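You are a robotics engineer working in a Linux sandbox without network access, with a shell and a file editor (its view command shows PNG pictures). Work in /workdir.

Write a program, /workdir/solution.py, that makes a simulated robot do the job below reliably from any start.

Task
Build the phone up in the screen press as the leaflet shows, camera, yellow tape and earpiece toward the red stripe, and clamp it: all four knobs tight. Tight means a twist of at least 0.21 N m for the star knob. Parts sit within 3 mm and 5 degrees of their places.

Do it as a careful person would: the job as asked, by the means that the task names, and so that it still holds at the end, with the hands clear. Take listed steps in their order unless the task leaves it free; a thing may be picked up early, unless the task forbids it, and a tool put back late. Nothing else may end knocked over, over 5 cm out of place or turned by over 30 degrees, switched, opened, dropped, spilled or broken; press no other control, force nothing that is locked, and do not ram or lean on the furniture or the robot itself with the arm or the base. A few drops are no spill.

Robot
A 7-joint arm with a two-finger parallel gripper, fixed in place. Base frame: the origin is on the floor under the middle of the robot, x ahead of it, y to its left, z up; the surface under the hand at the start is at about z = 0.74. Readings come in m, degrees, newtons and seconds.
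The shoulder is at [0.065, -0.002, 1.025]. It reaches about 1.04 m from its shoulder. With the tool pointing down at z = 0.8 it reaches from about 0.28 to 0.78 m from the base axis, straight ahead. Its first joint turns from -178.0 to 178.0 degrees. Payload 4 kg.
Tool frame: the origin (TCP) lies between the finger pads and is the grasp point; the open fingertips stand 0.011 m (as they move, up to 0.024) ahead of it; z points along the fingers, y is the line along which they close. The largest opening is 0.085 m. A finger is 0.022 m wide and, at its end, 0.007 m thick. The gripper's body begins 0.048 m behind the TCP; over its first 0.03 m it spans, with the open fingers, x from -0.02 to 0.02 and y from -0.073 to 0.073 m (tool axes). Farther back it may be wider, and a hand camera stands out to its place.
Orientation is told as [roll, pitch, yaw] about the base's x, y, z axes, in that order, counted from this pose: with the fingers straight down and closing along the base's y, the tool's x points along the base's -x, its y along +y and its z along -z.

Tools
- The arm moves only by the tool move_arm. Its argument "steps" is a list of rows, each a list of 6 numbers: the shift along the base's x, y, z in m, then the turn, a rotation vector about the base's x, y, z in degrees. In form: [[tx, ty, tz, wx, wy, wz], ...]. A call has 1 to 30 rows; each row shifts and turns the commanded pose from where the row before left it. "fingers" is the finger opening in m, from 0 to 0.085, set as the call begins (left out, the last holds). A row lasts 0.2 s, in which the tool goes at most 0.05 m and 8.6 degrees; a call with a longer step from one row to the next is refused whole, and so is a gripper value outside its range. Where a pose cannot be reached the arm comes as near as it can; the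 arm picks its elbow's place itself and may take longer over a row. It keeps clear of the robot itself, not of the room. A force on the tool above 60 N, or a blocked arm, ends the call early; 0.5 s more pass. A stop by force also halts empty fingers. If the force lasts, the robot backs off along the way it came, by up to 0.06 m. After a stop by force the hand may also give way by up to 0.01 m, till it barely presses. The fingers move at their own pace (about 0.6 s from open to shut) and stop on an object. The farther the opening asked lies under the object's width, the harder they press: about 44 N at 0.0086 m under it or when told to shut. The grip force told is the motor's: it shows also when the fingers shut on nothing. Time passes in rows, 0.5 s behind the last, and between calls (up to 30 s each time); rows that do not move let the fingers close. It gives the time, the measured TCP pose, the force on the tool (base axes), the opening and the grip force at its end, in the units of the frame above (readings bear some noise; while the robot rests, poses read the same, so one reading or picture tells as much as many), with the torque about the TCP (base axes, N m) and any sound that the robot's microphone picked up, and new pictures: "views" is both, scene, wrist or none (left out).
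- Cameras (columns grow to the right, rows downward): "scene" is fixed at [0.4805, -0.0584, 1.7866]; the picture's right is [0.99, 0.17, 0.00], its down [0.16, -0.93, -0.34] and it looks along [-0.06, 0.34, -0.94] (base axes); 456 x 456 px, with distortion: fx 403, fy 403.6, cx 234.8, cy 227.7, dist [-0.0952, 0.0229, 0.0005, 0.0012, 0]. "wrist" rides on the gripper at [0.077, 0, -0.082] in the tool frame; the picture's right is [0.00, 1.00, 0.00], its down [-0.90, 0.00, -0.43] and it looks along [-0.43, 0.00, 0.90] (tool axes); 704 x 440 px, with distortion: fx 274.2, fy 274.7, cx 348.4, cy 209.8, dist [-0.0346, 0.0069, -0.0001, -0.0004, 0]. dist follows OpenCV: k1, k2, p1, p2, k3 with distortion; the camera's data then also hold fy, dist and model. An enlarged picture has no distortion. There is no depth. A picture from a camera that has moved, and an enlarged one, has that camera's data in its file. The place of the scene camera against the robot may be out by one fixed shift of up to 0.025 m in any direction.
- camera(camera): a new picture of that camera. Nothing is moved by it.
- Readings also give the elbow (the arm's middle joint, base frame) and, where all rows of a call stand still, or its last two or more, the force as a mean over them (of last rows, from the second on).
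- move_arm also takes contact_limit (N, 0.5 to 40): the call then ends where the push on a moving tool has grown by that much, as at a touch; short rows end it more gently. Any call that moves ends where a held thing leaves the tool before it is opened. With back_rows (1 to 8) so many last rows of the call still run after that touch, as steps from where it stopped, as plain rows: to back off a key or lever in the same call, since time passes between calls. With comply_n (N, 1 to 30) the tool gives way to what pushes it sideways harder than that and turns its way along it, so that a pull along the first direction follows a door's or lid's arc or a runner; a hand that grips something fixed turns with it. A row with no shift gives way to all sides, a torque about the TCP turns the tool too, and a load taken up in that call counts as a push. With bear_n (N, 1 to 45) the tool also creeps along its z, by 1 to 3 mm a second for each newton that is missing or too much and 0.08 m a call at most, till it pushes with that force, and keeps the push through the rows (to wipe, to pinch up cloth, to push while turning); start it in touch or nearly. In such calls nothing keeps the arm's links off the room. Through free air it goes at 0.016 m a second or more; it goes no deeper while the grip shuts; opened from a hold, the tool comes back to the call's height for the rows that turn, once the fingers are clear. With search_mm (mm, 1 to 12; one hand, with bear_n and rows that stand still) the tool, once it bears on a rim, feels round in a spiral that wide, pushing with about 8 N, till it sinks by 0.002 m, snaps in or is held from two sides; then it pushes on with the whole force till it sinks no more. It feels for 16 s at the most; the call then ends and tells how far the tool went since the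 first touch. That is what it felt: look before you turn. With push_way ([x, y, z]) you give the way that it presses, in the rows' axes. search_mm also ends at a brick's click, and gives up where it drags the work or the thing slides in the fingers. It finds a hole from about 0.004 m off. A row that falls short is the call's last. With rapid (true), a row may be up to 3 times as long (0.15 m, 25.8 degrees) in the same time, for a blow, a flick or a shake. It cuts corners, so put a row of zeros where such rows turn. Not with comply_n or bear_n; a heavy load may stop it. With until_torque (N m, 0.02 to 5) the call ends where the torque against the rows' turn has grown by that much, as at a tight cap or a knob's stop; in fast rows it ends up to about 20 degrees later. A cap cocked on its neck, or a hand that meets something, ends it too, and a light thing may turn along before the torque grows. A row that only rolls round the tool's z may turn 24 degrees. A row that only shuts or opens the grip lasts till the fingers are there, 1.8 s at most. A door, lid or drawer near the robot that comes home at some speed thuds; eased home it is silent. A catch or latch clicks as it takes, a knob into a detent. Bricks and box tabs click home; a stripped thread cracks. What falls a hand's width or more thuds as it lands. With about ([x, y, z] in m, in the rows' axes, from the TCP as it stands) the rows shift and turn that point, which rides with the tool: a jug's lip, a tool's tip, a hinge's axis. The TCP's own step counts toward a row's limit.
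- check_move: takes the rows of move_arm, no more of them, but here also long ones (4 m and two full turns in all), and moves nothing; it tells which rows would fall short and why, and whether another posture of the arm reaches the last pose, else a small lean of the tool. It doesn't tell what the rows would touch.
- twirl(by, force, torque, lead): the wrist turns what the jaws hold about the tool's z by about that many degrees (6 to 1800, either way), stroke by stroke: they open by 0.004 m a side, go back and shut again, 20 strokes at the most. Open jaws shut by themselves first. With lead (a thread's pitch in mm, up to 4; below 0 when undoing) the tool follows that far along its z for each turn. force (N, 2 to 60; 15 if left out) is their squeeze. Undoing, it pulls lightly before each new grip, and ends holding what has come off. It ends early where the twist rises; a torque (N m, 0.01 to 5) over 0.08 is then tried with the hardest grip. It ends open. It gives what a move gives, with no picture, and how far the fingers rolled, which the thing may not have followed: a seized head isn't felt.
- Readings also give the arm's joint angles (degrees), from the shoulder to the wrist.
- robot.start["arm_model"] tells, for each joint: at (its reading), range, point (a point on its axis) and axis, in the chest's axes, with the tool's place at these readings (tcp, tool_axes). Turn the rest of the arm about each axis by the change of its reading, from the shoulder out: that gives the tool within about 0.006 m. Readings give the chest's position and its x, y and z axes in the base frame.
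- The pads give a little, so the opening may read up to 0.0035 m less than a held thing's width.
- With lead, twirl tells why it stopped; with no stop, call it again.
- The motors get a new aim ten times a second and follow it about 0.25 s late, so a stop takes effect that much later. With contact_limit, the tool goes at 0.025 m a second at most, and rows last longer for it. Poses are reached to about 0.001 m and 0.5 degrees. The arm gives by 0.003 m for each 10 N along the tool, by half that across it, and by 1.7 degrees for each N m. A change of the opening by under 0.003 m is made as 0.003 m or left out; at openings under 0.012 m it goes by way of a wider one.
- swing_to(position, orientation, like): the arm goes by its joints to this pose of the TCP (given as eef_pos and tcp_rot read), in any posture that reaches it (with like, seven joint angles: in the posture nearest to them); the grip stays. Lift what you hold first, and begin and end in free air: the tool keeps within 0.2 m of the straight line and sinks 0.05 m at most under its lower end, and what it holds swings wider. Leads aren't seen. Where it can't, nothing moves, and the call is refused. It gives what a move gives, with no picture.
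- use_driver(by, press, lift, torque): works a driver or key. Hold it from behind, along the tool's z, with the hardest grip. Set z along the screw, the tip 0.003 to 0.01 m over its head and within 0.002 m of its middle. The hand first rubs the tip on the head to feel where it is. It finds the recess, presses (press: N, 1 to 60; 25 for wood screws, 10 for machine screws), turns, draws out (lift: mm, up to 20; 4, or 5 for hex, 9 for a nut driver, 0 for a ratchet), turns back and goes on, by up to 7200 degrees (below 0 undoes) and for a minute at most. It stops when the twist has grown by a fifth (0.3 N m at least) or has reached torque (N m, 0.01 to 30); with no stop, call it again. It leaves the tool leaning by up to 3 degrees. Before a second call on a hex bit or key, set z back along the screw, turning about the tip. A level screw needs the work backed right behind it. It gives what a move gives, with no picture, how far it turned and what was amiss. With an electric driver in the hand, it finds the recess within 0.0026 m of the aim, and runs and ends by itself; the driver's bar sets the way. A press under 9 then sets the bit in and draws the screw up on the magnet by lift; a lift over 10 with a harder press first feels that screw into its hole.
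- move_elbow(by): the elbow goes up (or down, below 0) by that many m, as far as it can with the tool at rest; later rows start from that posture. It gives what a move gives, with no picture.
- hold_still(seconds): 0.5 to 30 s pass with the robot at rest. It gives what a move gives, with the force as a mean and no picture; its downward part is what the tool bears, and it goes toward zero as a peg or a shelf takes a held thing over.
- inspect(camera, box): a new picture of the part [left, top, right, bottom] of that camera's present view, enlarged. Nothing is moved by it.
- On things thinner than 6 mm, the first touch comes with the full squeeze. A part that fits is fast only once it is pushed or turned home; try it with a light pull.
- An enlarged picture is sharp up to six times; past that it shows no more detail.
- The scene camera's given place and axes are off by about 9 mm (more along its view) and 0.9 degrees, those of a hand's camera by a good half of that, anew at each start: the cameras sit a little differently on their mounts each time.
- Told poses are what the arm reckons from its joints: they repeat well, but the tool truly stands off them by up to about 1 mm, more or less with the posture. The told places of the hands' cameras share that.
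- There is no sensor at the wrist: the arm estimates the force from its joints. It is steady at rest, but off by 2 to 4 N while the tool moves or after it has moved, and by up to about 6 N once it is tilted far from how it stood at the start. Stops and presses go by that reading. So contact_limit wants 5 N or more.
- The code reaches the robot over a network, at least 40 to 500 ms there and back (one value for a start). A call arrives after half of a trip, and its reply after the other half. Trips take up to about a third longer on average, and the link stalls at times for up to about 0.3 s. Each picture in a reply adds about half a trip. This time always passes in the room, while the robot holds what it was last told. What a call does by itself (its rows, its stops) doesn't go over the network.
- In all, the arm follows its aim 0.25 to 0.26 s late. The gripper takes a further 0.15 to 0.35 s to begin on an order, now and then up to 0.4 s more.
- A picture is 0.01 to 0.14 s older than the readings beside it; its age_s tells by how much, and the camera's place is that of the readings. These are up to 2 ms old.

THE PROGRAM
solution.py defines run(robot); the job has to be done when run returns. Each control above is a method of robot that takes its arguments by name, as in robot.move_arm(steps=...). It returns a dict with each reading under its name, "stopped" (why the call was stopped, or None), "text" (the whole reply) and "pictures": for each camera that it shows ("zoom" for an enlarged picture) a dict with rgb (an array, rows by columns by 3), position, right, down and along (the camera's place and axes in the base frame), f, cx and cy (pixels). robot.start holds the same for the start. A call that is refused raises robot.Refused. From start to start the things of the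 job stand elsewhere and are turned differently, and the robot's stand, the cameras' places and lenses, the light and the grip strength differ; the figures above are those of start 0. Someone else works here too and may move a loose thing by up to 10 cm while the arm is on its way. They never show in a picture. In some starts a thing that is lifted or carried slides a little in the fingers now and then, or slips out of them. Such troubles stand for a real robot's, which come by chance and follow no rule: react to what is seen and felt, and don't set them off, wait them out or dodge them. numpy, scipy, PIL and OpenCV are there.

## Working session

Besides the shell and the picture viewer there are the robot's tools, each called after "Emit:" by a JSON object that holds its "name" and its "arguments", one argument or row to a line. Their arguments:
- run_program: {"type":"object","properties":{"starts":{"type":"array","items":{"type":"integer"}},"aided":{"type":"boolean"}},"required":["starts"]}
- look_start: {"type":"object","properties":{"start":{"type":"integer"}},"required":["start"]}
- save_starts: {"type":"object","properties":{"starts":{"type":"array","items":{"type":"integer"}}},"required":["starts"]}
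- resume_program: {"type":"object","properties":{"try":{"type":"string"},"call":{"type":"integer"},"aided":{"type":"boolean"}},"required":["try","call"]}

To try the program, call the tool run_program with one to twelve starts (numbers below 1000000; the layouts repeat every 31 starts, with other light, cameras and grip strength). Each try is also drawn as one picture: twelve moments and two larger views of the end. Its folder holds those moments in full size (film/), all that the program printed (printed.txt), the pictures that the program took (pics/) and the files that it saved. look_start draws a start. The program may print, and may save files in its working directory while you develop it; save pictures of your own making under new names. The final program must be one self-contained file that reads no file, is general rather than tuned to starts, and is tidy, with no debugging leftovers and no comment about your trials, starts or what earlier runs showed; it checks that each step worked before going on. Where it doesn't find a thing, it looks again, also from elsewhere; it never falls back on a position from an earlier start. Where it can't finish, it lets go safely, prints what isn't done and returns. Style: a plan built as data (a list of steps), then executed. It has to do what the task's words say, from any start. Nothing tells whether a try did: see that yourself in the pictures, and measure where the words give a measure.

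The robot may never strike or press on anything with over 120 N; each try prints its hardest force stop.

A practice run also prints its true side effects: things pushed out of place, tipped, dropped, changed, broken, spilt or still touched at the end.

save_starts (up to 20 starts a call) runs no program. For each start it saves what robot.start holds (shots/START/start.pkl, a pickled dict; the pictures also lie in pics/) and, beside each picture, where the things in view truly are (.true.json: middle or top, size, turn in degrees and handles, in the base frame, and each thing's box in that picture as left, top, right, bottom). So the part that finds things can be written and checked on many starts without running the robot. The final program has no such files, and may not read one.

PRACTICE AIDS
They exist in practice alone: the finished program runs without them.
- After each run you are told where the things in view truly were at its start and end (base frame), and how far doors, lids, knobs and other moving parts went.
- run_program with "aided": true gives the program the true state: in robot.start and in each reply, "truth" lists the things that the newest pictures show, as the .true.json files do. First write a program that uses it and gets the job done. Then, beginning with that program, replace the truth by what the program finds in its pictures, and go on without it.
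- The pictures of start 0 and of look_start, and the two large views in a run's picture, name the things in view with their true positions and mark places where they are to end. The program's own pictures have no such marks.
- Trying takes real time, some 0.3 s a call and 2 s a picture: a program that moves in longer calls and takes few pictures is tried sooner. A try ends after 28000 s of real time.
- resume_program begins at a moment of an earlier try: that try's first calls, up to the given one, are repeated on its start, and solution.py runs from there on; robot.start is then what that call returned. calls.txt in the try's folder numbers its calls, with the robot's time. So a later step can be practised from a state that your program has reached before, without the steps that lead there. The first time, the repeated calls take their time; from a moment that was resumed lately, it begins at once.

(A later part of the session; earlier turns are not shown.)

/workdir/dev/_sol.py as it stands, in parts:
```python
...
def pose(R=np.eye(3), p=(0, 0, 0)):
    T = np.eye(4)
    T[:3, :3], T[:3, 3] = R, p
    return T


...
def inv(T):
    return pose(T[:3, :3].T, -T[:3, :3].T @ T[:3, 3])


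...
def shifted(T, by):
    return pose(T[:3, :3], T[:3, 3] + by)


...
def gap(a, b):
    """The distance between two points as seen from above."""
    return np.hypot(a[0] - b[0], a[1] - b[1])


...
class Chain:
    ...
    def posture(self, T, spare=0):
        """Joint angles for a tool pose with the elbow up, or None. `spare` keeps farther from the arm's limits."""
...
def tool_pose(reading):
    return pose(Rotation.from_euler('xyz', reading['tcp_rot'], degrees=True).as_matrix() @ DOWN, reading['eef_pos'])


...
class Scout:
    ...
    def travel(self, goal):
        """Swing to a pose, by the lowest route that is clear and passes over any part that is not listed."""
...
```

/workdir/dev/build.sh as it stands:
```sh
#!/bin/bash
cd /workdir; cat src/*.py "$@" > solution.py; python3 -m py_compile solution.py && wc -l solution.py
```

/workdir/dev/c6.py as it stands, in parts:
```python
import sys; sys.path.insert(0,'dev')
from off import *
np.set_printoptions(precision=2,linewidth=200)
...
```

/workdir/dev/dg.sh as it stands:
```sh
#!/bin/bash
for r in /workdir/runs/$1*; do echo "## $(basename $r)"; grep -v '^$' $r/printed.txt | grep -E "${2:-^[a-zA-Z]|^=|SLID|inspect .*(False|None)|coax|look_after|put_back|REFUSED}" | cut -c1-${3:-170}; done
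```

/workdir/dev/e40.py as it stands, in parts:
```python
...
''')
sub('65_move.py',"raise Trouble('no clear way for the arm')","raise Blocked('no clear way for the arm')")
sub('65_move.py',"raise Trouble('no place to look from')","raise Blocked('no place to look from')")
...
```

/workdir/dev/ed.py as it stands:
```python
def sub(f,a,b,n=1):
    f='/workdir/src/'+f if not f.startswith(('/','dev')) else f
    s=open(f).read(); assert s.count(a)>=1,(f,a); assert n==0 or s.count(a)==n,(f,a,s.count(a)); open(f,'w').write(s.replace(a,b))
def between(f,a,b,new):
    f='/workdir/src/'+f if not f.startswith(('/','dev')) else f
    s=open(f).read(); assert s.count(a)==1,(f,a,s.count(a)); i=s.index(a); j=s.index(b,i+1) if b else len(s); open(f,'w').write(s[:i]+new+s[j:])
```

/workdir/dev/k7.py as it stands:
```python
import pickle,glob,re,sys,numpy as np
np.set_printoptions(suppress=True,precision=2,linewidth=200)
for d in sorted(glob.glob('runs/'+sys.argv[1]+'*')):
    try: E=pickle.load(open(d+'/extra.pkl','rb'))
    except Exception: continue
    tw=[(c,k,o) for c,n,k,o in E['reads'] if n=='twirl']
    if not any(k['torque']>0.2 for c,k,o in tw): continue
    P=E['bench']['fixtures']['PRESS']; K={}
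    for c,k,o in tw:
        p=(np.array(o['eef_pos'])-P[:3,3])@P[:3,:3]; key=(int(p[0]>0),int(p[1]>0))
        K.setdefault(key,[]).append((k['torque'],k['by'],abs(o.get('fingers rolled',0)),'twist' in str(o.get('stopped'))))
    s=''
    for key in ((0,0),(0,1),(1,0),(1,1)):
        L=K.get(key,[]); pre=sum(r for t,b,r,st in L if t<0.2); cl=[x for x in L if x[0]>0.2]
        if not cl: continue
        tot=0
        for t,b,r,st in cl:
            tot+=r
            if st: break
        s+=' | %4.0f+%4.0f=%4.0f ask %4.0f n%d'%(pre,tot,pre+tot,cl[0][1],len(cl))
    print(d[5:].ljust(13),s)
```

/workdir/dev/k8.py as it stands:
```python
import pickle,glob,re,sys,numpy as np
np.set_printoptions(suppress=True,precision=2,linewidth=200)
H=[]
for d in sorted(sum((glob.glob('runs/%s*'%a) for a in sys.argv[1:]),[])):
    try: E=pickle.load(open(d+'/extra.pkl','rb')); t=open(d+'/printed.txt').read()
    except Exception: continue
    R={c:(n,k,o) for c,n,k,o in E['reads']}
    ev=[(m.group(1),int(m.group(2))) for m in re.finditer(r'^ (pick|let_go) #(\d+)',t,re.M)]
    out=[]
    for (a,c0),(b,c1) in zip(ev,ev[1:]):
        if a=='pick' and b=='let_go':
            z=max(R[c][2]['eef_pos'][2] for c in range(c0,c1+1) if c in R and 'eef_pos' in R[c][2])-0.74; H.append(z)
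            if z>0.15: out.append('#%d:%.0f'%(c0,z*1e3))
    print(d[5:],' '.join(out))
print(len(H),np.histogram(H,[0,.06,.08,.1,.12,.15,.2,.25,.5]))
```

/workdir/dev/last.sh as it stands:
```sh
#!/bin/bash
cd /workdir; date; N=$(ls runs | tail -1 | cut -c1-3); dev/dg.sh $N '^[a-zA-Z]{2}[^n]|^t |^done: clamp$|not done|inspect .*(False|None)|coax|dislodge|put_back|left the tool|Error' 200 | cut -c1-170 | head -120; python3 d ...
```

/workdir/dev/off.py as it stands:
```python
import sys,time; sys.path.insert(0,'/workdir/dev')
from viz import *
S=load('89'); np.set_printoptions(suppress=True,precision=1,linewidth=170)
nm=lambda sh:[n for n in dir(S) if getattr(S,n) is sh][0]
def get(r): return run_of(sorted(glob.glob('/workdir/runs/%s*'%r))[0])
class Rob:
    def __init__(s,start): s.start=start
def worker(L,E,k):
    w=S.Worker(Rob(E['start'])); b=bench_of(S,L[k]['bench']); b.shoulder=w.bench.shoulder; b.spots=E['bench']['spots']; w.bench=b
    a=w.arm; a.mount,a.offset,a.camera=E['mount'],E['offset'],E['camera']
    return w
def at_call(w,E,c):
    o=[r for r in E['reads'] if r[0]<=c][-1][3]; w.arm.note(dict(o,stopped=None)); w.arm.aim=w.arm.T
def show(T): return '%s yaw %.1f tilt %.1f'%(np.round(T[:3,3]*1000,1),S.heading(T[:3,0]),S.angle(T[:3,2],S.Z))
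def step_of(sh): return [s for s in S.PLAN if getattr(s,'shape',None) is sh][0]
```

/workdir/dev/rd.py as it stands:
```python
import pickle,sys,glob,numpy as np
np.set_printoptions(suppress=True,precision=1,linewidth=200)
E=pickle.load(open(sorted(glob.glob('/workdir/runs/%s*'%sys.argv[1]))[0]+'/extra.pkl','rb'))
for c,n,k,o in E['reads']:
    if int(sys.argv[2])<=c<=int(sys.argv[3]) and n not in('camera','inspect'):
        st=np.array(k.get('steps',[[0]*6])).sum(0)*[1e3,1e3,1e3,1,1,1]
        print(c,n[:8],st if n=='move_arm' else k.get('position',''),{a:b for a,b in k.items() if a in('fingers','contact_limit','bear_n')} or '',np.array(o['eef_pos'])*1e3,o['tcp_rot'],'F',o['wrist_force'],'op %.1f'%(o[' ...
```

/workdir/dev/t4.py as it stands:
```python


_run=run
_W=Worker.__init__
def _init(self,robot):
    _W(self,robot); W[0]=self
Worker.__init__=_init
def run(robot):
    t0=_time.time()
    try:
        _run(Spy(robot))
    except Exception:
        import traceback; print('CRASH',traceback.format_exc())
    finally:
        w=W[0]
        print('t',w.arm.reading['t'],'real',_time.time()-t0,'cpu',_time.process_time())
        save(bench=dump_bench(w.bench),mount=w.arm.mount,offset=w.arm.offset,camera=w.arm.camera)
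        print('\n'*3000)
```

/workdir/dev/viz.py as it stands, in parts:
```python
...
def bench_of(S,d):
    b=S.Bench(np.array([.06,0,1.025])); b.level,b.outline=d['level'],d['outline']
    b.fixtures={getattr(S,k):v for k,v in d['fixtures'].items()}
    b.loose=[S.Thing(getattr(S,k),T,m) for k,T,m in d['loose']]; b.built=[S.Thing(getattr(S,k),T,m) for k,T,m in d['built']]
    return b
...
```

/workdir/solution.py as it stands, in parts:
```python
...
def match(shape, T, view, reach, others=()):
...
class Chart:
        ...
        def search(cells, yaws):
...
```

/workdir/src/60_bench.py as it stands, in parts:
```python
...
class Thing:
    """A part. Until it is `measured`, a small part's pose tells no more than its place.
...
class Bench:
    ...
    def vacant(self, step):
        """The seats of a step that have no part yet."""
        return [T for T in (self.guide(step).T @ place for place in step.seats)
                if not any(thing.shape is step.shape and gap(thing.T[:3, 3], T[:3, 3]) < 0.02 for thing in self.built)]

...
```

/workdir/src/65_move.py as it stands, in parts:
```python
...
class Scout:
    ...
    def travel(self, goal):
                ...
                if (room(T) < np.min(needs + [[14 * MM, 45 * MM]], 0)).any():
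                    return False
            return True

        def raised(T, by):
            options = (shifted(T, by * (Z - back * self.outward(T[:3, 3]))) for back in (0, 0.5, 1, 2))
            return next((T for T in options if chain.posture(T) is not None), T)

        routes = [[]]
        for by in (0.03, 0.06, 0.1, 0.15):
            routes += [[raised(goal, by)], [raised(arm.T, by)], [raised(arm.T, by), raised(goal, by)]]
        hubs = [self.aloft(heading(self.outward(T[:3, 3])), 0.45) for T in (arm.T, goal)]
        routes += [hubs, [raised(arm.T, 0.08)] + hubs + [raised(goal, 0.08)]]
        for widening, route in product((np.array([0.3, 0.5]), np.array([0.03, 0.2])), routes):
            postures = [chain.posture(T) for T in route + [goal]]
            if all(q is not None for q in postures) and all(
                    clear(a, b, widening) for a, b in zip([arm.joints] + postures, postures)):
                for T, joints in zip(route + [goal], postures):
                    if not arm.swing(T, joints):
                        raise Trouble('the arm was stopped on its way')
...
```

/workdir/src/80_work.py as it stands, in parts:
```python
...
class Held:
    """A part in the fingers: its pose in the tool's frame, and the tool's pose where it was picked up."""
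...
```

```bash
cd /workdir; cat > dev/k9.py <<'E'
from off import *
for r,c,p in (('053_start1001',216,58),('051_start131',163,None),('052_start223',235,None)):
    L,E=get(r); p=max(i for i,l in enumerate(L) if l['call']<=c)
    w=worker(L,E,p); at_call(w,E,c); sh=getattr(S,L[p]['held'][0]); w.held=S.Held(S.Thing(sh,w.arm.T@L[p]['held'][1]),L[p]['held'][1],0.021,w.arm.T)
    sw=[]
    for cc,n,k,o in E['reads']:
        if cc>c:
            if n!='swing_to': break
            sw.append((k,o))
    print(r,w.arm.joints.round(),[np.round(k['like']) for k,o in sw])
    k=sw[-1][0]; goal=S.tool_pose(dict(eef_pos=k['position'],tcp_rot=k['orientation']))
    if r.endswith('1001'):
        L2=L[56]; b=bench_of(S,L2['bench']); b.shoulder=w.bench.shoulder; b.spots=w.bench.spots
        th=min((t for t in b.loose if t.shape is S.STOP),key=lambda t:S.gap(t.middle,w.arm.T[:3,3])); th.T=w.arm.T@w.held.T; th.T[2,3]-=0.03; th.measured=True
        st=step_of(S.STOP)
        for T in b.vacant(st): print('  vacant',show(T),w.arm.chain.posture(T@S.inv(w.held.T)))
        goal=S.shifted(min(b.vacant(st),key=lambda T:abs(w.arm.chain.posture(T@S.inv(w.held.T))[4:7:2]).sum() if w.arm.chain.posture(T@S.inv(w.held.T)) is not None else 1e9),0.0275*S.Z)@S.inv(w.held.T)
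    w.arm.swing=lambda T,j:print('   ',show(T),j.round()) or True
    t=time.time(); w.travel(goal); print(time.time()-t)
E
cd dev; python3 - <<'E'
import os; os.chdir('/workdir'); exec(open('dev/k9.py').read().replace('from off','import sys; sys.path.insert(0,"dev")\nfrom off'))
E
```

```text
053_start1001 [  68.   49.    3.  106.   58.   53. -149.] [array([38., 20.,  0., 83., -0., 77., 90.]), array([52., 20.,  0., 83., -0., 77., 90.])]
  vacant [496.8 361.7 759.1] yaw 44.6 tilt 0.0 None
  vacant [451.1 500.6 759.1] yaw -135.4 tilt 0.0 [52.4 51.1  0.  78.   2.1 40.8 -9.2]
    [ 412.8  279.3 1041.1] yaw 128.4 tilt 180.0 [38. 20.  0. 83. -0. 77. 90.]
    [ 338.9  353.1 1041.1] yaw 141.7 tilt 180.0 [52. 20.  0. 83. -0. 77. 90.]
    [448.2 491.4 814.2] yaw 44.6 tilt 169.7 [52. 49.  0. 77.  2. 44. -9.]
0.4956705570220947
051_start131 [  7.  72.  -2.  26.  12.  71. 138.] [array([ 4., 20.,  0., 83., -0., 77., 90.]), array([29., 20.,  0., 83., -0., 77., 90.]), array([ 25.,  56.,   0.,  61.,  -6.,  76., -22.])]
    [ 508.9   32.  1041.1] yaw 94.1 tilt 180.0 [ 4. 20.  0. 83. -0. 77. 90.]
    [ 455.   215.7 1041.1] yaw 118.6 tilt 180.0 [29. 20.  0. 83. -0. 77. 90.]
    [548.8 266.9 814.2] yaw 0.5 tilt 165.0 [ 25.  56.   0.  61.  -6.  76. -22.]
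0.7068781852722168
052_start223 [  29.   52.    3.   77.   18.   65. -133.] [array([  28.,   41.,    0.,   67.,   19.,   85., -128.]), array([ 33.,  55.,   0.,  66., -11.,  76., -29.])]
    [557.4 151.6 955.8] yaw -96.1 tilt 157.4 [  28.   41.    0.   67.   19.   85. -128.]
    [467.9 337.1 814.8] yaw -0.4 tilt 160.0 [ 33.  55.   0.  66. -11.  76. -29.]
0.34638547897338867
```

```bash
cd /workdir/dev; python3 - <<'E'
from ed import *
sub('65_move.py','''        routes = [[]]
        for by in (0.03, 0.06, 0.1, 0.15):
            routes += [[raised(goal, by)], [raised(arm.T, by)], [raised(arm.T, by), raised(goal, by)]]
''','''        routes, turned = [[]], pose(goal[:3, :3], arm.T[:3, 3])
        for by in (0.03, 0.06, 0.1, 0.15):
            start, middle, end = (raised(T, by) for T in (arm.T, turned, goal))
            routes += [[end], [start], [start, end], [middle], [middle, end], [start, middle, end]]
''')
E
cd ..; dev/build.sh dev/rec.py dev/t4.py; python3 - <<'E'
import os; os.chdir('/workdir'); exec(open('dev/k9.py').read().replace('from off','import sys; sys.path.insert(0,"dev")\nfrom off'))
E
```

```text
2522 solution.py
053_start1001 [  68.   49.    3.  106.   58.   53. -149.] [array([38., 20.,  0., 83., -0., 77., 90.]), array([52., 20.,  0., 83., -0., 77., 90.])]
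  vacant [496.8 361.7 759.1] yaw 44.6 tilt 0.0 None
  vacant [451.1 500.6 759.1] yaw -135.4 tilt 0.0 [52.4 51.1  0.  78.   2.1 40.8 -9.2]
    [424.1 288.2 858. ] yaw -34.0 tilt 134.4 [  66.   42.    0.  106.   56.   58. -142.]
    [424.1 288.2 858. ] yaw 44.6 tilt 169.7 [ 38.  28.   0. 110.  -2.  32.   9.]
    [448.2 491.4 874.2] yaw 44.6 tilt 169.7 [52. 44.  0. 74.  2. 52. -9.]
    [448.2 491.4 814.2] yaw 44.6 tilt 169.7 [52. 49.  0. 77.  2. 44. -9.]
0.2378711700439453
051_start131 [  7.  72.  -2.  26.  12.  71. 138.] [array([ 4., 20.,  0., 83., -0., 77., 90.]), array([29., 20.,  0., 83., -0., 77., 90.]), array([ 25.,  56.,   0.,  61.,  -6.,  76., -22.])]
    [632.9  40.8 916.5] yaw 0.5 tilt 165.0 [ 4. 55.  0. 45. -1. 96. -3.]
    [548.8 266.9 814.2] yaw 0.5 tilt 165.0 [ 25.  56.   0.  61.  -6.  76. -22.]
0.4095175266265869
052_start223 [  29.   52.    3.   77.   18.   65. -133.] [array([  28.,   41.,    0.,   67.,   19.,   85., -128.]), array([ 33.,  55.,   0.,  66., -11.,  76., -29.])]
    [557.4 151.6 905.8] yaw -0.4 tilt 160.0 [ 14.  50.   0.  58.  -5.  91. -14.]
    [467.9 337.1 814.8] yaw -0.4 tilt 160.0 [ 33.  55.   0.  66. -11.  76. -29.]
0.5601592063903809
```

Emit:
{"name": "run_program", "arguments": {
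  "starts": [1001,1005,1006,1007,1009,1023]
}}

```text
start 1001: the program ran to its end; ended at 2712 s after 1251 calls; force stops 0; side effects: none; picture: runs/054_start1001/film.png
truly, at the start (base frame, m): gold phone housing middle [0.241, 0.506, 0.76], turned -48.0 degrees; blue logic board middle [0.166, 0.635, 0.758], turned -48.0 degrees; flat phone battery middle [0.248, 0.709, 0.758], turned -48.0 degrees; new phone screen middle [0.308, 0.566, 0.758], turned -48.0 degrees; orange pressure pad middle [0.375, 0.626, 0.76], turned -48.0 degrees; blue corner stop middle [0.594, 0.354, 0.751], turned 91.0 degrees; blue corner stop middle [0.661, 0.423, 0.751], turned -13.0 degrees; blue corner stop middle [0.871, 0.193, 0.746], turned -84.0 degrees; blue corner stop middle [0.658, 0.147, 0.759], turned 24.0 degrees; clamp bar middle [0.624, 0.331, 0.761], turned -45.0 degrees; clamp bar middle [0.663, 0.291, 0.761], turned -45.0 degrees; yellow spacer middle [0.776, 0.084, 0.745], turned -154.0 degrees; yellow spacer middle [0.356, 0.365, 0.745], turned -111.0 degrees; yellow spacer middle [0.732, 0.199, 0.753], turned 16.0 degrees; yellow spacer middle [0.56, 0.505, 0.745], turned -86.0 degrees; star knob middle [0.557, 0.257, 0.758], turned 127.0 degrees
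truly, at the end (base frame, m): gold phone housing middle [0.474, 0.431, 0.762], turned -45.0 degrees; new phone screen middle [0.474, 0.431, 0.767], turned -45.0 degrees; orange pressure pad middle [0.475, 0.432, 0.774], turned -45.0 degrees; blue corner stop middle [0.497, 0.368, 0.76], turned -135.0 degrees; blue corner stop middle [0.451, 0.495, 0.76], turned 45.0 degrees; blue corner stop middle [0.411, 0.454, 0.76], turned 135.0 degrees; blue corner stop middle [0.537, 0.408, 0.76], turned -45.0 degrees; clamp bar middle [0.496, 0.408, 0.783], turned -45.0 degrees; clamp bar middle [0.451, 0.454, 0.783], turned 135.0 degrees; yellow spacer middle [0.463, 0.375, 0.793], turned -173.0 degrees; yellow spacer middle [0.484, 0.487, 0.793], turned -109.0 degrees; yellow spacer middle [0.529, 0.442, 0.793], turned 77.0 degrees; star knob middle [0.53, 0.442, 0.808], turned 85.0 degrees; star knob middle [0.463, 0.375, 0.808], turned 176.0 degrees; star knob middle [0.418, 0.421, 0.808], turned -161.0 degrees; star knob middle [0.484, 0.487, 0.808], turned -34.0 degrees

start 1005: the program ran to its end; ended at 2754 s after 1238 calls; force stops 0; side effects: none; picture: runs/054_start1005/film.png
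truly, at the start (base frame, m): gold phone housing middle [0.253, 0.294, 0.76], turned -44.0 degrees; blue logic board middle [0.169, 0.418, 0.758], turned -44.0 degrees; flat phone battery middle [0.245, 0.497, 0.758], turned -44.0 degrees; new phone screen middle [0.316, 0.359, 0.758], turned -44.0 degrees; orange pressure pad middle [0.378, 0.423, 0.76], turned -44.0 degrees; blue corner stop middle [0.32, 0.111, 0.751], turned 6.0 degrees; blue corner stop middle [0.807, 0.027, 0.759], turned 161.0 degrees; blue corner stop middle [0.476, 0.041, 0.751], turned -43.0 degrees; blue corner stop middle [0.586, -0.134, 0.746], turned -163.0 degrees; clamp bar middle [0.624, 0.119, 0.761], turned -45.0 degrees; clamp bar middle [0.663, 0.079, 0.761], turned -45.0 degrees; yellow spacer middle [0.615, -0.052, 0.753], turned 50.0 degrees; yellow spacer middle [0.677, -0.012, 0.753], turned 140.0 degrees; yellow spacer middle [0.452, 0.07, 0.745], turned 128.0 degrees; yellow spacer middle [0.469, -0.005, 0.749], turned -78.0 degrees; star knob middle [0.525, 0.332, 0.75], turned 121.0 degrees
truly, at the end (base frame, m): gold phone housing middle [0.474, 0.219, 0.762], turned -45.0 degrees; new phone screen middle [0.474, 0.219, 0.767], turned -45.0 degrees; orange pressure pad middle [0.474, 0.219, 0.774], turned -44.0 degrees; blue corner stop middle [0.45, 0.282, 0.76], turned 45.0 degrees; blue corner stop middle [0.537, 0.196, 0.76], turned -45.0 degrees; blue corner stop middle [0.411, 0.242, 0.76], turned 134.0 degrees; blue corner stop middle [0.497, 0.156, 0.76], turned -135.0 degrees; clamp bar middle [0.452, 0.241, 0.783], turned -45.0 degrees; clamp bar middle [0.497, 0.196, 0.783], turned -45.0 degrees; yellow spacer middle [0.53, 0.23, 0.793], turned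 -157.0 degrees; yellow spacer middle [0.485, 0.275, 0.793], turned -122.0 degrees; yellow spacer middle [0.464, 0.164, 0.793], turned 171.0 degrees; yellow spacer middle [0.418, 0.209, 0.793], turned 11.0 degrees; star knob middle [0.463, 0.163, 0.808], turned 51.0 degrees; star knob middle [0.53, 0.23, 0.808], turned -66.0 degrees; star knob middle [0.484, 0.275, 0.808], turned -96.0 degrees

start 1006: the program ran to its end; ended at 2385 s after 1192 calls; force stops 0; side effects: none; picture: runs/054_start1006/film.png
truly, at the start (base frame, m): gold phone housing middle [0.152, 0.502, 0.76], turned -43.0 degrees; flat phone battery middle [0.141, 0.705, 0.758], turned -43.0 degrees; new phone screen middle [0.214, 0.568, 0.758], turned -43.0 degrees; orange pressure pad middle [0.275, 0.633, 0.76], turned -43.0 degrees; blue corner stop middle [0.334, 0.258, 0.751], turned 178.0 degrees; blue corner stop middle [0.765, 0.152, 0.751], turned -99.0 degrees; blue corner stop middle [0.508, 0.347, 0.746], turned 145.0 degrees; blue corner stop middle [0.697, 0.382, 0.748], turned 132.0 degrees; clamp bar middle [0.583, 0.34, 0.761], turned -47.0 degrees; clamp bar middle [0.621, 0.299, 0.761], turned -47.0 degrees; yellow spacer middle [0.518, 0.466, 0.745], turned -63.0 degrees; yellow spacer middle [0.319, 0.376, 0.745], turned -62.0 degrees; yellow spacer middle [0.303, 0.309, 0.745], turned 122.0 degrees; yellow spacer middle [0.607, -0.006, 0.745], turned 75.0 degrees; star knob middle [0.443, 0.51, 0.75], turned -139.0 degrees; star knob middle [0.597, 0.162, 0.758], turned -3.0 degrees
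truly, at the end (base frame, m): gold phone housing middle [0.403, 0.431, 0.762], turned -45.0 degrees; new phone screen middle [0.403, 0.431, 0.767], turned -45.0 degrees; orange pressure pad middle [0.404, 0.432, 0.774], turned -45.0 degrees; blue corner stop middle [0.34, 0.455, 0.76], turned 135.0 degrees; blue corner stop middle [0.466, 0.408, 0.761], turned -46.0 degrees; blue corner stop middle [0.38, 0.495, 0.76], turned 45.0 degrees; blue corner stop middle [0.427, 0.368, 0.76], turned -135.0 degrees; clamp bar middle [0.426, 0.409, 0.783], turned -45.0 degrees; clamp bar middle [0.381, 0.454, 0.783], turned -45.0 degrees; yellow spacer middle [0.459, 0.442, 0.793], turned 136.0 degrees; yellow spacer middle [0.393, 0.376, 0.793], turned 58.0 degrees; yellow spacer middle [0.413, 0.487, 0.793], turned -42.0 degrees; star knob middle [0.459, 0.442, 0.808], turned -154.0 degrees; star knob middle [0.414, 0.487, 0.808], turned -5.0 degrees; star knob middle [0.393, 0.375, 0.808], turned 78.0 degrees; star knob middle [0.347, 0.421, 0.808], turned 85.0 degrees

start 1007: the program ran to its end; ended at 3585 s after 1728 calls; force stops 0; side effects: none; picture: runs/054_start1007/film.png
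truly, at the start (base frame, m): gold phone housing middle [0.273, 0.439, 0.76], turned -41.0 degrees; blue logic board middle [0.181, 0.558, 0.758], turned -41.0 degrees; flat phone battery middle [0.253, 0.641, 0.758], turned -41.0 degrees; new phone screen middle [0.331, 0.507, 0.758], turned -41.0 degrees; orange pressure pad middle [0.39, 0.575, 0.76], turned -41.0 degrees; blue corner stop middle [0.291, 0.294, 0.751], turned -170.0 degrees; blue corner stop middle [0.459, 0.215, 0.754], turned 120.0 degrees; blue corner stop middle [0.479, 0.188, 0.746], turned 171.0 degrees; blue corner stop middle [0.696, -0.027, 0.751], turned -71.0 degrees; clamp bar middle [0.624, 0.26, 0.761], turned -45.0 degrees; clamp bar middle [0.663, 0.221, 0.761], turned -45.0 degrees; yellow spacer middle [0.617, 0.352, 0.745], turned -107.0 degrees; yellow spacer middle [0.718, -0.069, 0.745], turned -162.0 degrees; yellow spacer middle [0.382, 0.304, 0.745], turned -95.0 degrees; yellow spacer middle [0.507, 0.201, 0.749], turned 46.0 degrees; star knob middle [0.842, 0.227, 0.75], turned -57.0 degrees
truly, at the end (base frame, m): gold phone housing middle [0.474, 0.361, 0.762], turned -45.0 degrees; new phone screen middle [0.474, 0.361, 0.767], turned -45.0 degrees; orange pressure pad middle [0.474, 0.361, 0.774], turned -45.0 degrees; blue corner stop middle [0.497, 0.297, 0.76], turned -135.0 degrees; blue corner stop middle [0.537, 0.337, 0.76], turned -46.0 degrees; blue corner stop middle [0.451, 0.424, 0.761], turned 46.0 degrees; blue corner stop middle [0.411, 0.384, 0.76], turned 135.0 degrees; clamp bar middle [0.451, 0.384, 0.783], turned -45.0 degrees; clamp bar middle [0.496, 0.338, 0.783], turned 135.0 degrees; yellow spacer middle [0.464, 0.306, 0.793],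 turned 12.0 degrees; yellow spacer middle [0.53, 0.372, 0.793], turned 51.0 degrees; yellow spacer middle [0.484, 0.417, 0.793], turned 56.0 degrees; yellow spacer middle [0.418, 0.351, 0.793], turned 6.0 degrees; star knob middle [0.463, 0.305, 0.808], turned 177.0 degrees; star knob middle [0.484, 0.416, 0.808], turned -151.0 degrees; star knob middle [0.53, 0.371, 0.808], turned -32.0 degrees

start 1009: the program ran to its end; ended at 576 s after 325 calls; force stops 0; side effects: sp stop3 on the floor; picture: runs/054_start1009/film.png
truly, at the start (base frame, m): gold phone housing middle [0.104, 0.428, 0.76], turned -44.0 degrees; blue logic board middle [0.019, 0.551, 0.758], turned -44.0 degrees; flat phone battery middle [0.095, 0.63, 0.758], turned -44.0 degrees; new phone screen middle [0.166, 0.493, 0.758], turned -44.0 degrees; orange pressure pad middle [0.229, 0.558, 0.76], turned -44.0 degrees; blue corner stop middle [0.338, 0.485, 0.751], turned -80.0 degrees; blue corner stop middle [0.239, 0.282, 0.751], turned -113.0 degrees; blue corner stop middle [0.479, 0.094, 0.754], turned -78.0 degrees; blue corner stop middle [0.614, -0.032, 0.746], turned -144.0 degrees; clamp bar middle [0.482, 0.26, 0.761], turned -45.0 degrees; clamp bar middle [0.522, 0.221, 0.761], turned -45.0 degrees; yellow spacer middle [0.206, 0.349, 0.745], turned -83.0 degrees; yellow spacer middle [0.662, -0.009, 0.745], turned -18.0 degrees; yellow spacer middle [0.647, 0.278, 0.745], turned 58.0 degrees; yellow spacer middle [0.483, 0.332, 0.745], turned 137.0 degrees; star knob middle [0.453, 0.448, 0.75], turned -46.0 degrees
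truly, at the end (base frame, m): gold phone housing middle [0.104, 0.428, 0.76], turned -44.0 degrees; blue logic board middle [0.019, 0.551, 0.758], turned -44.0 degrees; flat phone battery middle [0.095, 0.63, 0.758], turned -44.0 degrees; new phone screen middle [0.166, 0.493, 0.758], turned -44.0 degrees; orange pressure pad middle [0.229, 0.558, 0.76], turned -44.0 degrees; blue corner stop middle [0.356, 0.297, 0.76], turned -135.0 degrees; blue corner stop middle [0.309, 0.424, 0.76], turned 45.0 degrees; blue corner stop middle [0.395, 0.337, 0.76], turned -44.0 degrees; blue corner stop middle [1.059, -0.892, 0.011], turned -147.0 degrees; clamp bar middle [0.482, 0.26, 0.761], turned -45.0 degrees; clamp bar middle [0.522, 0.221, 0.761], turned -45.0 degrees; yellow spacer middle [0.206, 0.349, 0.745], turned -83.0 degrees; yellow spacer middle [0.662, -0.009, 0.745], turned -18.0 degrees; yellow spacer middle [0.647, 0.278, 0.745], turned 58.0 degrees; yellow spacer middle [0.483, 0.332, 0.745], turned 137.0 degrees; star knob middle [0.453, 0.448, 0.75], turned -46.0 degrees

start 1023: the program ran to its end; ended at 2857 s after 1197 calls; force stops 0; side effects: none; picture: runs/054_start1023/film.png
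truly, at the start (base frame, m): gold phone housing middle [0.224, 0.453, 0.76], turned -53.0 degrees; blue logic board middle [0.16, 0.588, 0.758], turned -53.0 degrees; flat phone battery middle [0.248, 0.654, 0.758], turned -53.0 degrees; new phone screen middle [0.296, 0.507, 0.758], turned -53.0 degrees; orange pressure pad middle [0.368, 0.561, 0.76], turned -53.0 degrees; blue corner stop middle [0.686, 0.339, 0.751], turned 125.0 degrees; blue corner stop middle [0.725, -0.015, 0.751], turned -98.0 degrees; blue corner stop middle [0.44, 0.233, 0.746], turned -54.0 degrees; blue corner stop middle [0.728, 0.164, 0.759], turned -168.0 degrees; clamp bar middle [0.624, 0.26, 0.761], turned -45.0 degrees; clamp bar middle [0.663, 0.22, 0.761], turned -45.0 degrees; yellow spacer middle [0.537, 0.495, 0.745], turned -157.0 degrees; yellow spacer middle [0.615, 0.454, 0.745], turned -51.0 degrees; yellow spacer middle [0.54, 0.049, 0.745], turned 53.0 degrees; yellow spacer middle [0.472, 0.114, 0.745], turned 92.0 degrees; star knob middle [0.893, 0.102, 0.75], turned -105.0 degrees
truly, at the end (base frame, m): gold phone housing middle [0.474, 0.36, 0.762], turned -45.0 degrees; new phone screen middle [0.473, 0.36, 0.767], turned -45.0 degrees; orange pressure pad middle [0.474, 0.36, 0.774], turned -45.0 degrees; blue corner stop middle [0.451, 0.424, 0.76], turned 45.0 degrees; blue corner stop middle [0.411, 0.384, 0.76], turned 135.0 degrees; blue corner stop middle [0.537, 0.337, 0.76], turned -45.0 degrees; blue corner stop middle [0.497, 0.297, 0.76], turned -134.0 degrees; clamp bar middle [0.451, 0.383, 0.783], turned 135.0 degrees; clamp bar middle [0.496, 0.339, 0.783], turned 135.0 degrees; yellow spacer middle [0.485, 0.416, 0.793], turned 116.0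 degrees; yellow spacer middle [0.464, 0.305, 0.793], turned -132.0 degrees; yellow spacer middle [0.531, 0.371, 0.793], turned -66.0 degrees; star knob middle [0.53, 0.371, 0.808], turned -144.0 degrees; star knob middle [0.418, 0.35, 0.808], turned 113.0 degrees; star knob middle [0.463, 0.305, 0.808], turned -4.0 degrees; star knob middle [0.484, 0.416, 0.808], turned -152.0 degrees
```

```bash
cd /workdir; dev/last.sh; python3 dev/k8.py 054
```

```text
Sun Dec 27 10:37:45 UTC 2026
## 054_start1001
   #738 swing_to {} -> the held thing left the tool; the commanded pose is now the measured one [360.5 366.  800. ] F [3.7, -0.7, -0.1] M [0.2, 0.46, -0.01] op 9.4  
spacers: the part slipped out of the fingers; trying again
done: clamp
t 2711.5 real 1416.4812338352203 cpu 100.689308773
## 054_start1005
corner stops: the part is not where it was; trying again
done: clamp
t 2753.8 real 1532.8161573410034 cpu 105.503834406
## 054_start1006
   #601 swing_to {} -> the held thing left the tool; the commanded pose is now the measured one [588.5 335.4 823.8] F [0.3, 1.5, -0.8] M [-0.34, -0.01, 0.11] op 11.2  
clamp bars: the part slipped out of the fingers; trying again
done: clamp
t 2384.6 real 1334.2865982055664 cpu 104.054880798
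## 054_start1007
corner stops: the part does not sit in the fingers as it should; trying again
 put_back #565 p125 
star knobs: the part is not where it was; trying again
star knobs: the part is not where it was; trying again
done: clamp
t 3584.6 real 1828.4271214008331 cpu 175.839660862
## 054_start1009
   #250 swing_to {} -> the held thing left the tool; the commanded pose is now the measured one [604.6  30.7 859.6] F [0.9, -1.8, 0.5] M [0.24, 0.19, -0.11] op 21.2  
corner stops: the part slipped out of the fingers; trying again
stopped: the part is nowhere in sight
not done: corner stops, housing, logic board, battery, screen, pressure pad, clamp bars, spacers, star knobs, clamp
t 575.9 real 309.0166015625 cpu 52.380644128
## 054_start1023
   #774 swing_to {} -> the held thing left the tool; the commanded pose is now the measured one [514.5 205.  835.9] F [-0.6, 3.8, -0.6] M [-0.53, -0.25, 0.21] op 9.2  
spacers: the part slipped out of the fingers; trying again
done: clamp
t 2857.0 real 1493.5610094070435 cpu 102.458257832
054_start1001  |  910+ 897=1807 ask  816 n3 |  890+ 917=1807 ask  836 n3 |  920+ 887=1807 ask  806 n3 |  900+ 907=1807 ask  826 n3
054_start1005  |  922+ 891=1813 ask  804 n5 |  922+ 891=1813 ask  804 n5 |  922+ 924=1846 ask  804 n5 |  922+ 875=1797 ask  804 n5
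054_start1006  |  910+ 887=1797 ask  816 n3 |  890+ 917=1807 ask  836 n3 |  922+ 885=1807 ask  804 n3 |  922+ 890=1812 ask  804 n3
054_start1007  |  920+ 902=1822 ask  806 n3 |  910+ 913=1823 ask  816 n3 |  922+ 885=1807 ask  804 n3 |  920+ 893=1813 ask  806 n3
054_start1023  |  920+ 903=1823 ask  806 n3 |  910+ 901=1811 ask  816 n3 |  922+ 891=1813 ask  804 n3 |  910+ 897=1807 ask  816 n3
054_start1001 #67:160 #1123:175
054_start1005 #274:223
054_start1006 
054_start1007 #1565:172
054_start1009 #198:215
054_start1023 #110:158
129 (array([ 1,  2, 39, 39, 42,  4,  2,  0]), array([0.  , 0.06, 0.08, 0.1 , 0.12, 0.15, 0.2 , 0.25, 0.5 ]))
```

```bash
cd /workdir; grep -v '^$' runs/054_start1009/printed.txt | cut -c1-200 | tail -32; python3 dev/rd.py 054_start1009 232 256; cat src/55_grips.py
```

```text
 choose #151 p44 w21+6 29>17 down [574.9  95.5 759.1] yaw -5.5 tilt 44.5
 regard #163 p46 0.79 [-0.    0.14 -0.   -0.01 -0.05  0.08]
 pick #165 p46 op 20.8 grip 26
 regard #170 p47 0.79 [ 0.12  0.04  0.02 -0.02  0.04  0.1 ]
 let_go #172 [359.1 -14.8   1.4] yaw 39.5 tilt 44.5 F [ 1.2 -0.3  1.3]
 examine_small #184 p50 STOP True [582.8  90.9 756.8] yaw -5.5 tilt 42.7
 choose #184 p50 w30+12 23>20 seat
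 regard #196 p52 0.76 [ 0.06 -0.01  0.02  0.03 -0.02 -0.06]
 pick #198 p52 op 29.2 grip 30
 regard #202 p53 0.81 [ 0.16  0.03 -0.06 -0.01  0.01 -0.01]
 sight #203 p54 0.93 [-0.21 -0.19  0.11] [-0. -0.  0.]
 settle #204 p54 0.09
 regard #205 p55 0.84 [ 0.02 -0.02 -0.01 -0.01  0.   -0.03]
 sight #206 p56 0.96 [-0.13 -0.2   0.1 ] [-0.  0.  0.]
 lower #214 p56 short 0.2 lag [0.   0.   3.17] F [-1.9 -2.9  7.9]
 regard #215 p57 0.81 [ 0.03  0.03 -0.01 -0.01  0.   -0.02]
 let_go #215 [65.2 32.7  0.4] yaw -179.8 tilt 0.0 F [-1.9 -2.9  7.9]
 sight #220 p58 0.93 [-0.15 -0.16  0.14] [-0. -0.  0.]
 sight #226 p60 0.98 [0.32 0.23 0.17] [-0.  0. -0.]
 measure #227 p61 0.84 high 0.2 [-0.12  0.03  0.07] [0.6 0.2 0.7]
 inspect #227 p61 True
 examine_small #234 p64 STOP True [613.3 -39.2 748.8] yaw 36.9 tilt 42.7
 choose #234 p64 w30+12 23>20 seat
 regard #246 p66 0.74 [-0.09  0.17 -0.04 -0.05 -0.04  0.12]
 pick #248 p66 op 29.6 grip 30
   #250 swing_to {} -> the held thing left the tool; the commanded pose is now the measured one [604.6  30.7 859.6] F [0.9, -1.8, 0.5] M [0.24, 0.19, -0.11] op 21.2  
 let_go #250 [446.1 -49.2  81.8] yaw 103.5 tilt 39.4 F [ 0.9 -1.8  0.5]
 look_after #258 p67 
corner stops: the part slipped out of the fingers; trying again
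stopped: the part is nowhere in sight
not done: corner stops, housing, logic board, battery, screen, pressure pad, clamp bars, spacers, star knobs, clamp
t 575.9 real 309.0166015625 cpu 52.380644128
232 swing_to [0.6187720182020983, -0.03315424371361413, 0.8200980323609602]  [618.7 -32.9 820.3] [0.1, 0.1, -23.2] F [-0.7, -1.9, 0.0] op 85.2 [ -5  47  -3  79   3  54 158] 
233 hold_sti   [618.7 -33.  820.1] [0.1, 0.1, -23.2] F [-0.7, -1.9, 0.0] op 85.2 [ -5  47  -3  79   3  54 158] 
235 move_arm [0. 0. 0. 0. 0. 0.] {'fingers': 0.0417} [618.7 -33.  820.1] [0.1, 0.1, -23.2] F [-0.7, -2.0, -0.1] op 42.0 [ -5  47  -3  79   3  54 158] 
236 move_arm [0. 0. 0. 0. 0. 0.]  [618.7 -33.  820.1] [0.1, 0.1, -23.2] F [-0.8, -2.0, 0.0] op 42.0 [ -5  47  -3  79   3  54 158] 
237 swing_to [0.6130122881263549, -0.002044687489467375, 0.8297817446146075]  [613.5  -2.1 830. ] [-0.2, 22.8, 90.4] F [0.7, -2.1, -0.9] op 42.0 [  14   48    4   79   23   59 -114] 
238 swing_to [0.6130122881263549, -0.002044687489467375, 0.7997817446146075]  [613.   -2.2 800.1] [-0.2, 22.9, 90.4] F [0.3, -2.0, 1.1] op 42.0 [  13   51    3   80   25   56 -116] 
239 hold_sti   [612.9  -2.  800. ] [-0.2, 22.8, 90.4] F [0.3, -2.0, 1.2] op 42.0 [  13   51    3   80   25   56 -116] 
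241 move_arm [ -0.2  -9.7 -23.1   0.   -0.    0.4] {'contact_limit': 10} [612.4 -11.8 777. ] [-0.1, 22.9, 90.9] F [0.9, -1.5, 1.0] op 42.0 [  13   53    3   81   25   53 -116] 
242 move_arm [ 0.1 -3.9 -9.2  0.   0.   0. ] {'contact_limit': 8} [612.5 -16.4 767.8] [-0.1, 22.9, 90.9] F [1.1, -1.5, -0.5] op 42.0 [  13   53    4   82   25   52 -116] 
243 move_arm [0. 0. 0. 0. 0. 0.] {'fingers': 0.0207} [612.8 -15.3 767.5] [-0.2, 22.8, 90.9] F [0.9, -1.9, -0.7] op 29.6 [  13   53    4   82   25   52 -116] 
244 move_arm [0. 0. 0. 0. 0. 0.]  [612.8 -15.3 767.5] [-0.1, 22.8, 90.9] F [0.9, -1.9, -0.7] op 29.6 [  13   53    4   82   25   52 -116] 
245 hold_sti   [612.8 -15.3 767.5] [-0.1, 22.8, 90.9] F [0.9, -1.9, -0.7] op 29.6 [  13   53    4   82   25   52 -116] 
247 move_arm [ 0.  0. 12.  0.  0.  0.] {'contact_limit': 20} [612.5 -15.4 779.8] [-0.2, 22.8, 90.9] F [0.1, -1.2, -3.4] op 29.6 [  13   52    4   82   25   53 -116] 
248 move_arm [ 0.  0. 18.  0.  0.  0.]  [612.4 -15.7 797.9] [-0.1, 22.8, 90.9] F [0.9, -2.3, 0.2] op 29.6 [  12   50    4   81   25   55 -115] 
249 swing_to [0.6124, -0.0157, 0.8579]  [612.6 -15.9 858.4] [-0.1, 22.8, 90.9] F [-0.1, -1.4, -1.1] op 29.6 [  12   45    3   79   23   62 -111] 
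250 swing_to [0.26707215969500775, 0.38356635917633375, 0.8748502179275918]  [604.6  30.7 859.6] [-0.2, 19.5, 110.8] F [0.9, -1.8, 0.5] op 21.2 [ 14  41   0  87  25  52 -98] the held thing left the tool; the commanded pose i
251 move_arm [0. 0. 0. 0. 0. 0.] {'fingers': 0.0357} [604.5  30.1 860. ] [-0.2, 19.7, 110.7] F [1.0, -1.8, 0.4] op 36.0 [ 14  41   0  87  25  52 -98] 
252 move_arm [0. 0. 0. 0. 0. 0.]  [604.5  30.1 860. ] [-0.2, 19.7, 110.7] F [1.0, -1.8, 0.4] op 36.0 [ 14  41   0  87  25  52 -98] 
253 move_arm [ 0.  0. 50.  0.  0.  0.]  [604.4  30.3 909.7] [-0.2, 19.7, 110.7] F [0.3, -1.7, -0.8] op 36.0 [ 14  37   0  84  23  59 -95] 
254 swing_to [0.5971466014416091, -0.004034158661355226, 0.8714125199707757]  [596.7  -4.3 871. ] [-0.1, 0.0, 61.5] F [0.7, -2.0, 0.4] op 36.0 [   1   40    3   82   -2   58 -116] 
255 move_arm [0. 0. 0. 0. 0. 0.] {'fingers': 0.085} [596.6  -4.2 871.2] [-0.1, 0.0, 61.6] F [0.7, -2.0, 0.4] op 85.2 [   1   40    3   82   -2   58 -116] 
256 move_arm [0. 0. 0. 0. 0. 0.]  [596.6  -4.1 871.2] [-0.1, 0.0, 61.6] F [0.7, -2.0, 0.4] op 85.2 [   1   40    3   82   -2   58 -116] 
# ---------------------------------------------------------------- how the parts can be held

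@dataclass
class Grips:
    """Poses of the tool in a part's frame, the part's width at each and how weak a hold that is."""
    poses: np.ndarray
    widths: np.ndarray
    weakness: np.ndarray

    def __add__(self, other):
        return Grips(*(np.concatenate(pair) for pair in zip(vars(self).values(), vars(other).values())))

    def __getitem__(self, some):
        return Grips(self.poses[some], self.widths[some], self.weakness[some])

    def leans(self, up):
        """How far the tool leans with this direction of the part up."""
        return np.degrees(np.arccos(np.clip(-self.poses[:, :3, 2] @ up, -1, 1)))

    def lowest(self, up, play):
        """The level of the fingertips' lowest corner along this direction, shut or opened by `play`."""
        x, y, z, origin = np.abs(self.poses[:, :3, 0] @ up), np.abs(self.poses[:, :3, 1] @ up), \
            self.poses[:, :3, 2] @ up, self.poses[:, :3, 3] @ up
        return np.minimum(*(origin + z * fingertip(opening) - x * 11 * MM - y * (opening / 2 + 7.5 * MM)
                            for opening in (self.widths, self.widths + play)))


def grips_at(axis, way, points, width, weakness):
    """The grips that close along `axis`, point along `way` and have the fingertips at the points (mm)."""
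    poses = [pose(R, point * MM - way * fingertip(width * MM))
             for R in (np.column_stack([np.cross(y, way), y, way]) for y in (axis, -axis)) for point in points]
    return Grips(np.array(poses).reshape(-1, 4, 4), np.full(len(poses), width * MM), np.tile(weakness, 2))


def slanted_grips(axis, width, corner, across, along, weakness=0.0):
    """Grips from all sides on a patch (mm) that both pads can press."""
    spots = np.array(corner) + [a * np.array(across) + b * np.array(along)
                                for a, b in product(np.linspace(0, 1, 7), np.linspace(0, 1, 13))]
    axis, middle, grips = unit(axis), spots.mean(0), []
    depth, aside = np.array(list(product(np.arange(-1, 10), (0, -3, 3, -6, 6)))).T[:, :, None]
    for way in (turn(axis, spin) @ (-Z if abs(axis[2]) < 0.5 else X) for spin in range(0, 360, 5)):
        side = np.cross(axis, way)
        share = (((spots - middle) @ way < depth - 1) & (np.abs((spots - middle) @ side - aside) < 10.5)).mean(1)
        scant = np.maximum(4 - depth[:, 0] + ((spots - middle) @ way).min(), 0)
        cost = weakness + 6 * (1 - share) ** 2 + 1.5 * scant + np.abs(aside[:, 0]) / 8 + np.abs(depth[:, 0] - 7) / 10
        grips.append(grips_at(axis, way, (middle + depth * way + aside * side)[share > 0.3], width, cost[share > 0.3]))
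    return sum(grips[1:], grips[0])


def edge_grips(axis, width, length, top, deepest=-6.5, middle=0.0, weakness=0.0):
    """Grips from above on two edges (mm) of a flat part. The deeper, the farther it can slide and still be held."""
    spots = [(aside, tips) for aside in (0, 6, -6, 14, -14, 26, -26, 40, -40) for tips in np.arange(top - 1.5, deepest - 0.1, -0.5)
             if abs(aside) < length / 2 - 6]
    points = np.array([(middle + aside) * np.abs(np.cross(axis, Z)) + tips * Z for aside, tips in spots])
    cost = np.array([weakness + abs(aside) / 10 + abs(top - tips - 11.5) / 2 for aside, tips in spots])
    some = [grips_at(axis, turn(axis, lean) @ -Z, points, width, cost + abs(lean) / 5) for lean in (0, -15, 15)]
    return sum(some[1:], some[0])


@lru_cache(maxsize=None)
def grips_of(shape):
    if shape is STOP:
        return (slanted_grips(Y, 21, (-6, 4.5, 0), (9, 0, 0), (0, 0, 12))
                + slanted_grips(X, 21, (4.5, -6, 0), (0, 9, 0), (0, 0, 12))
                + slanted_grips((1, -1, 0), 29.7, (4.5, 4.5, 0), (0, 0, 0), (0, 0, 12), 0.5)
                + slanted_grips(Z, 23, (-1.8, -1.8, 2), (3.6, 0, 0), (0, 3.6, 0), 6))
    if shape is SPACER:
        return sum((slanted_grips(turn(Z, spin) @ X, 19, (0, 0, 0), (0, 0, 0), (0, 0, 10))
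                    for spin in range(0, 180, 15)), slanted_grips(Z, 10, (-6, -6, 5), (12, 0, 0), (0, 12, 0), 1))
    if shape is KNOB:
        some = [slanted_grips(turn(Z, spin) @ X, 28.5, (0, 0, 9), (0, 0, 0), (0, 0, 10.5)) for spin in range(0, 180, 30)]
        return sum(some[1:], some[0])
    if shape is BOARD:
        return (edge_grips(X, 36.8, 50, 1.2) + edge_grips(Y, 50, 36.8, 1.2, weakness=0.5)
                + edge_grips(Y, 44, 23, 3.9, 1.7, -5))
    if shape is BATTERY:
        return edge_grips(X, 56.4, 50, 4.5) + edge_grips(Y, 50, 56.4, 4.5, weakness=0.5)
    half_x, half_y, top = shape.points.max(0) / MM
    return edge_grips(X, 2 * half_x, 2 * half_y, top) if shape is BAR else edge_grips(Y, 2 * half_y, 2 * half_x, top)
```

```bash
cd /workdir; cat > dev/k10.py <<'E'
import glob,re,sys,collections
C=collections.Counter()
for d in sorted(glob.glob('runs/0[2345]*')):
    try: t=open(d+'/printed.txt').read()
    except Exception: continue
    if 'def sabotage' in open(d+'/solution.py').read() or 'SEED=' in open(d+'/solution.py').read(): continue
    Ls=[l for l in t.split('\n') if l.strip()]; kind=ch=None
    for i,l in enumerate(Ls):
        m=re.match(r' examine_\w+ #\d+ p\d+ (\w+) True',l)
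        if m: kind=m.group(1)
        if l.startswith(' choose'): ch=l.split(' ',4)[-1]
        if l.startswith(' pick'): C[kind,ch.split('+')[0]]+=1
        if 'left the tool' in l:
            nx=next((x for x in Ls[i:i+25] if re.match(r' examine_\w+ #\d+ p\d+ %s True'%kind,x)),'')
            print(d[5:],kind,ch[:22],re.search(r'#\d+ \w+',l).group(0),re.search(r'one (\[.*?\])',l).group(1),re.search(r'op [\d.]+',l).group(0),'->',nx.split('True')[-1][:28])
print(sorted(C.items()))
E
python3 dev/k10.py
```

```text
021_start1 HOUSING w58+12 0>0 seat #307 swing_to [283.7 476.4 811.2] op 47.2 -> 
027_start1 STOP w30+6 2>2 down [580.7  #305 swing_to [538.  122.4 803.5] op 18.3 ->  [593.2  54.9 753.8] yaw 37.
030_start4 STOP w30+12 2>2 down [680.1 #196 swing_to [680.3  41.6 794.5] op 22.4 ->  [668.3  23.2 754.8] yaw 20.
034_start1 HOUSING w58+12 0>0 seat #296 move_arm [144.1 496.9 785. ] op 48.0 ->  [144.8 498.3 756. ] yaw -42
034_start1 SPACER w19+12 0>0 seat #768 swing_to [610.2 170.4 834.7] op 9.4 ->  [609.1 170.7 748. ] yaw -77
034_start3 SPACER w19+12 20>20 seat #688 swing_to [761.3  86.3 823. ] op 9.9 ->  [770.3  72.3 747.5] yaw -73
035_start4 STOP w30+12 23>20 seat #529 swing_to [ 58.8 633.2 833. ] op 19.2 ->  [212.7 672.4 762.7] yaw 9.9Traceback (most recent call last):
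  File "/workdir/dev/k10.py", line 15, in <module>
    print(d[5:],kind,ch[:22],re.search(r'#\d+ \w+',l).group(0),re.search(r'one (\[.*?\])',l).group(1),re.search(r'op [\d.]+',l).group(0),'->',nx.split('True')[-1][:28])
                     ~~^^^^^
TypeError: 'NoneType' object is not subscriptable
```

```bash
cd /workdir; sed -i "s/if 'left the tool' in l:/if 'left the tool' in l and 'one [' in l:/; s/re.search(r'#\\\\d+ \\\\w+',l).group(0)/l.split('{')[0].strip()/" dev/k10.py; python3 dev/k10.py 2>&1 | tail -50
```

```text
021_start1 HOUSING w58+12 0>0 seat #307 swing_to [283.7 476.4 811.2] op 47.2 -> 
027_start1 STOP w30+6 2>2 down [580.7  #305 swing_to [538.  122.4 803.5] op 18.3 ->  [593.2  54.9 753.8] yaw 37.
030_start4 STOP w30+12 2>2 down [680.1 #196 swing_to [680.3  41.6 794.5] op 22.4 ->  [668.3  23.2 754.8] yaw 20.
034_start1 HOUSING w58+12 0>0 seat #296 move_arm [144.1 496.9 785. ] op 48.0 ->  [144.8 498.3 756. ] yaw -42
034_start1 SPACER w19+12 0>0 seat #768 swing_to [610.2 170.4 834.7] op 9.4 ->  [609.1 170.7 748. ] yaw -77
034_start3 SPACER w19+12 20>20 seat #688 swing_to [761.3  86.3 823. ] op 9.9 ->  [770.3  72.3 747.5] yaw -73
035_start4 STOP w30+12 23>20 seat #529 swing_to [ 58.8 633.2 833. ] op 19.2 ->  [212.7 672.4 762.7] yaw 9.9
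Traceback (most recent call last):
  File "/workdir/dev/k10.py", line 15, in <module>
    print(d[5:],kind,ch[:22],l.split('{')[0].strip(),re.search(r'one (\[.*?\])',l).group(1),re.search(r'op [\d.]+',l).group(0),'->',nx.split('True')[-1][:28])
                     ~~^^^^^
TypeError: 'NoneType' object is not subscriptable
```

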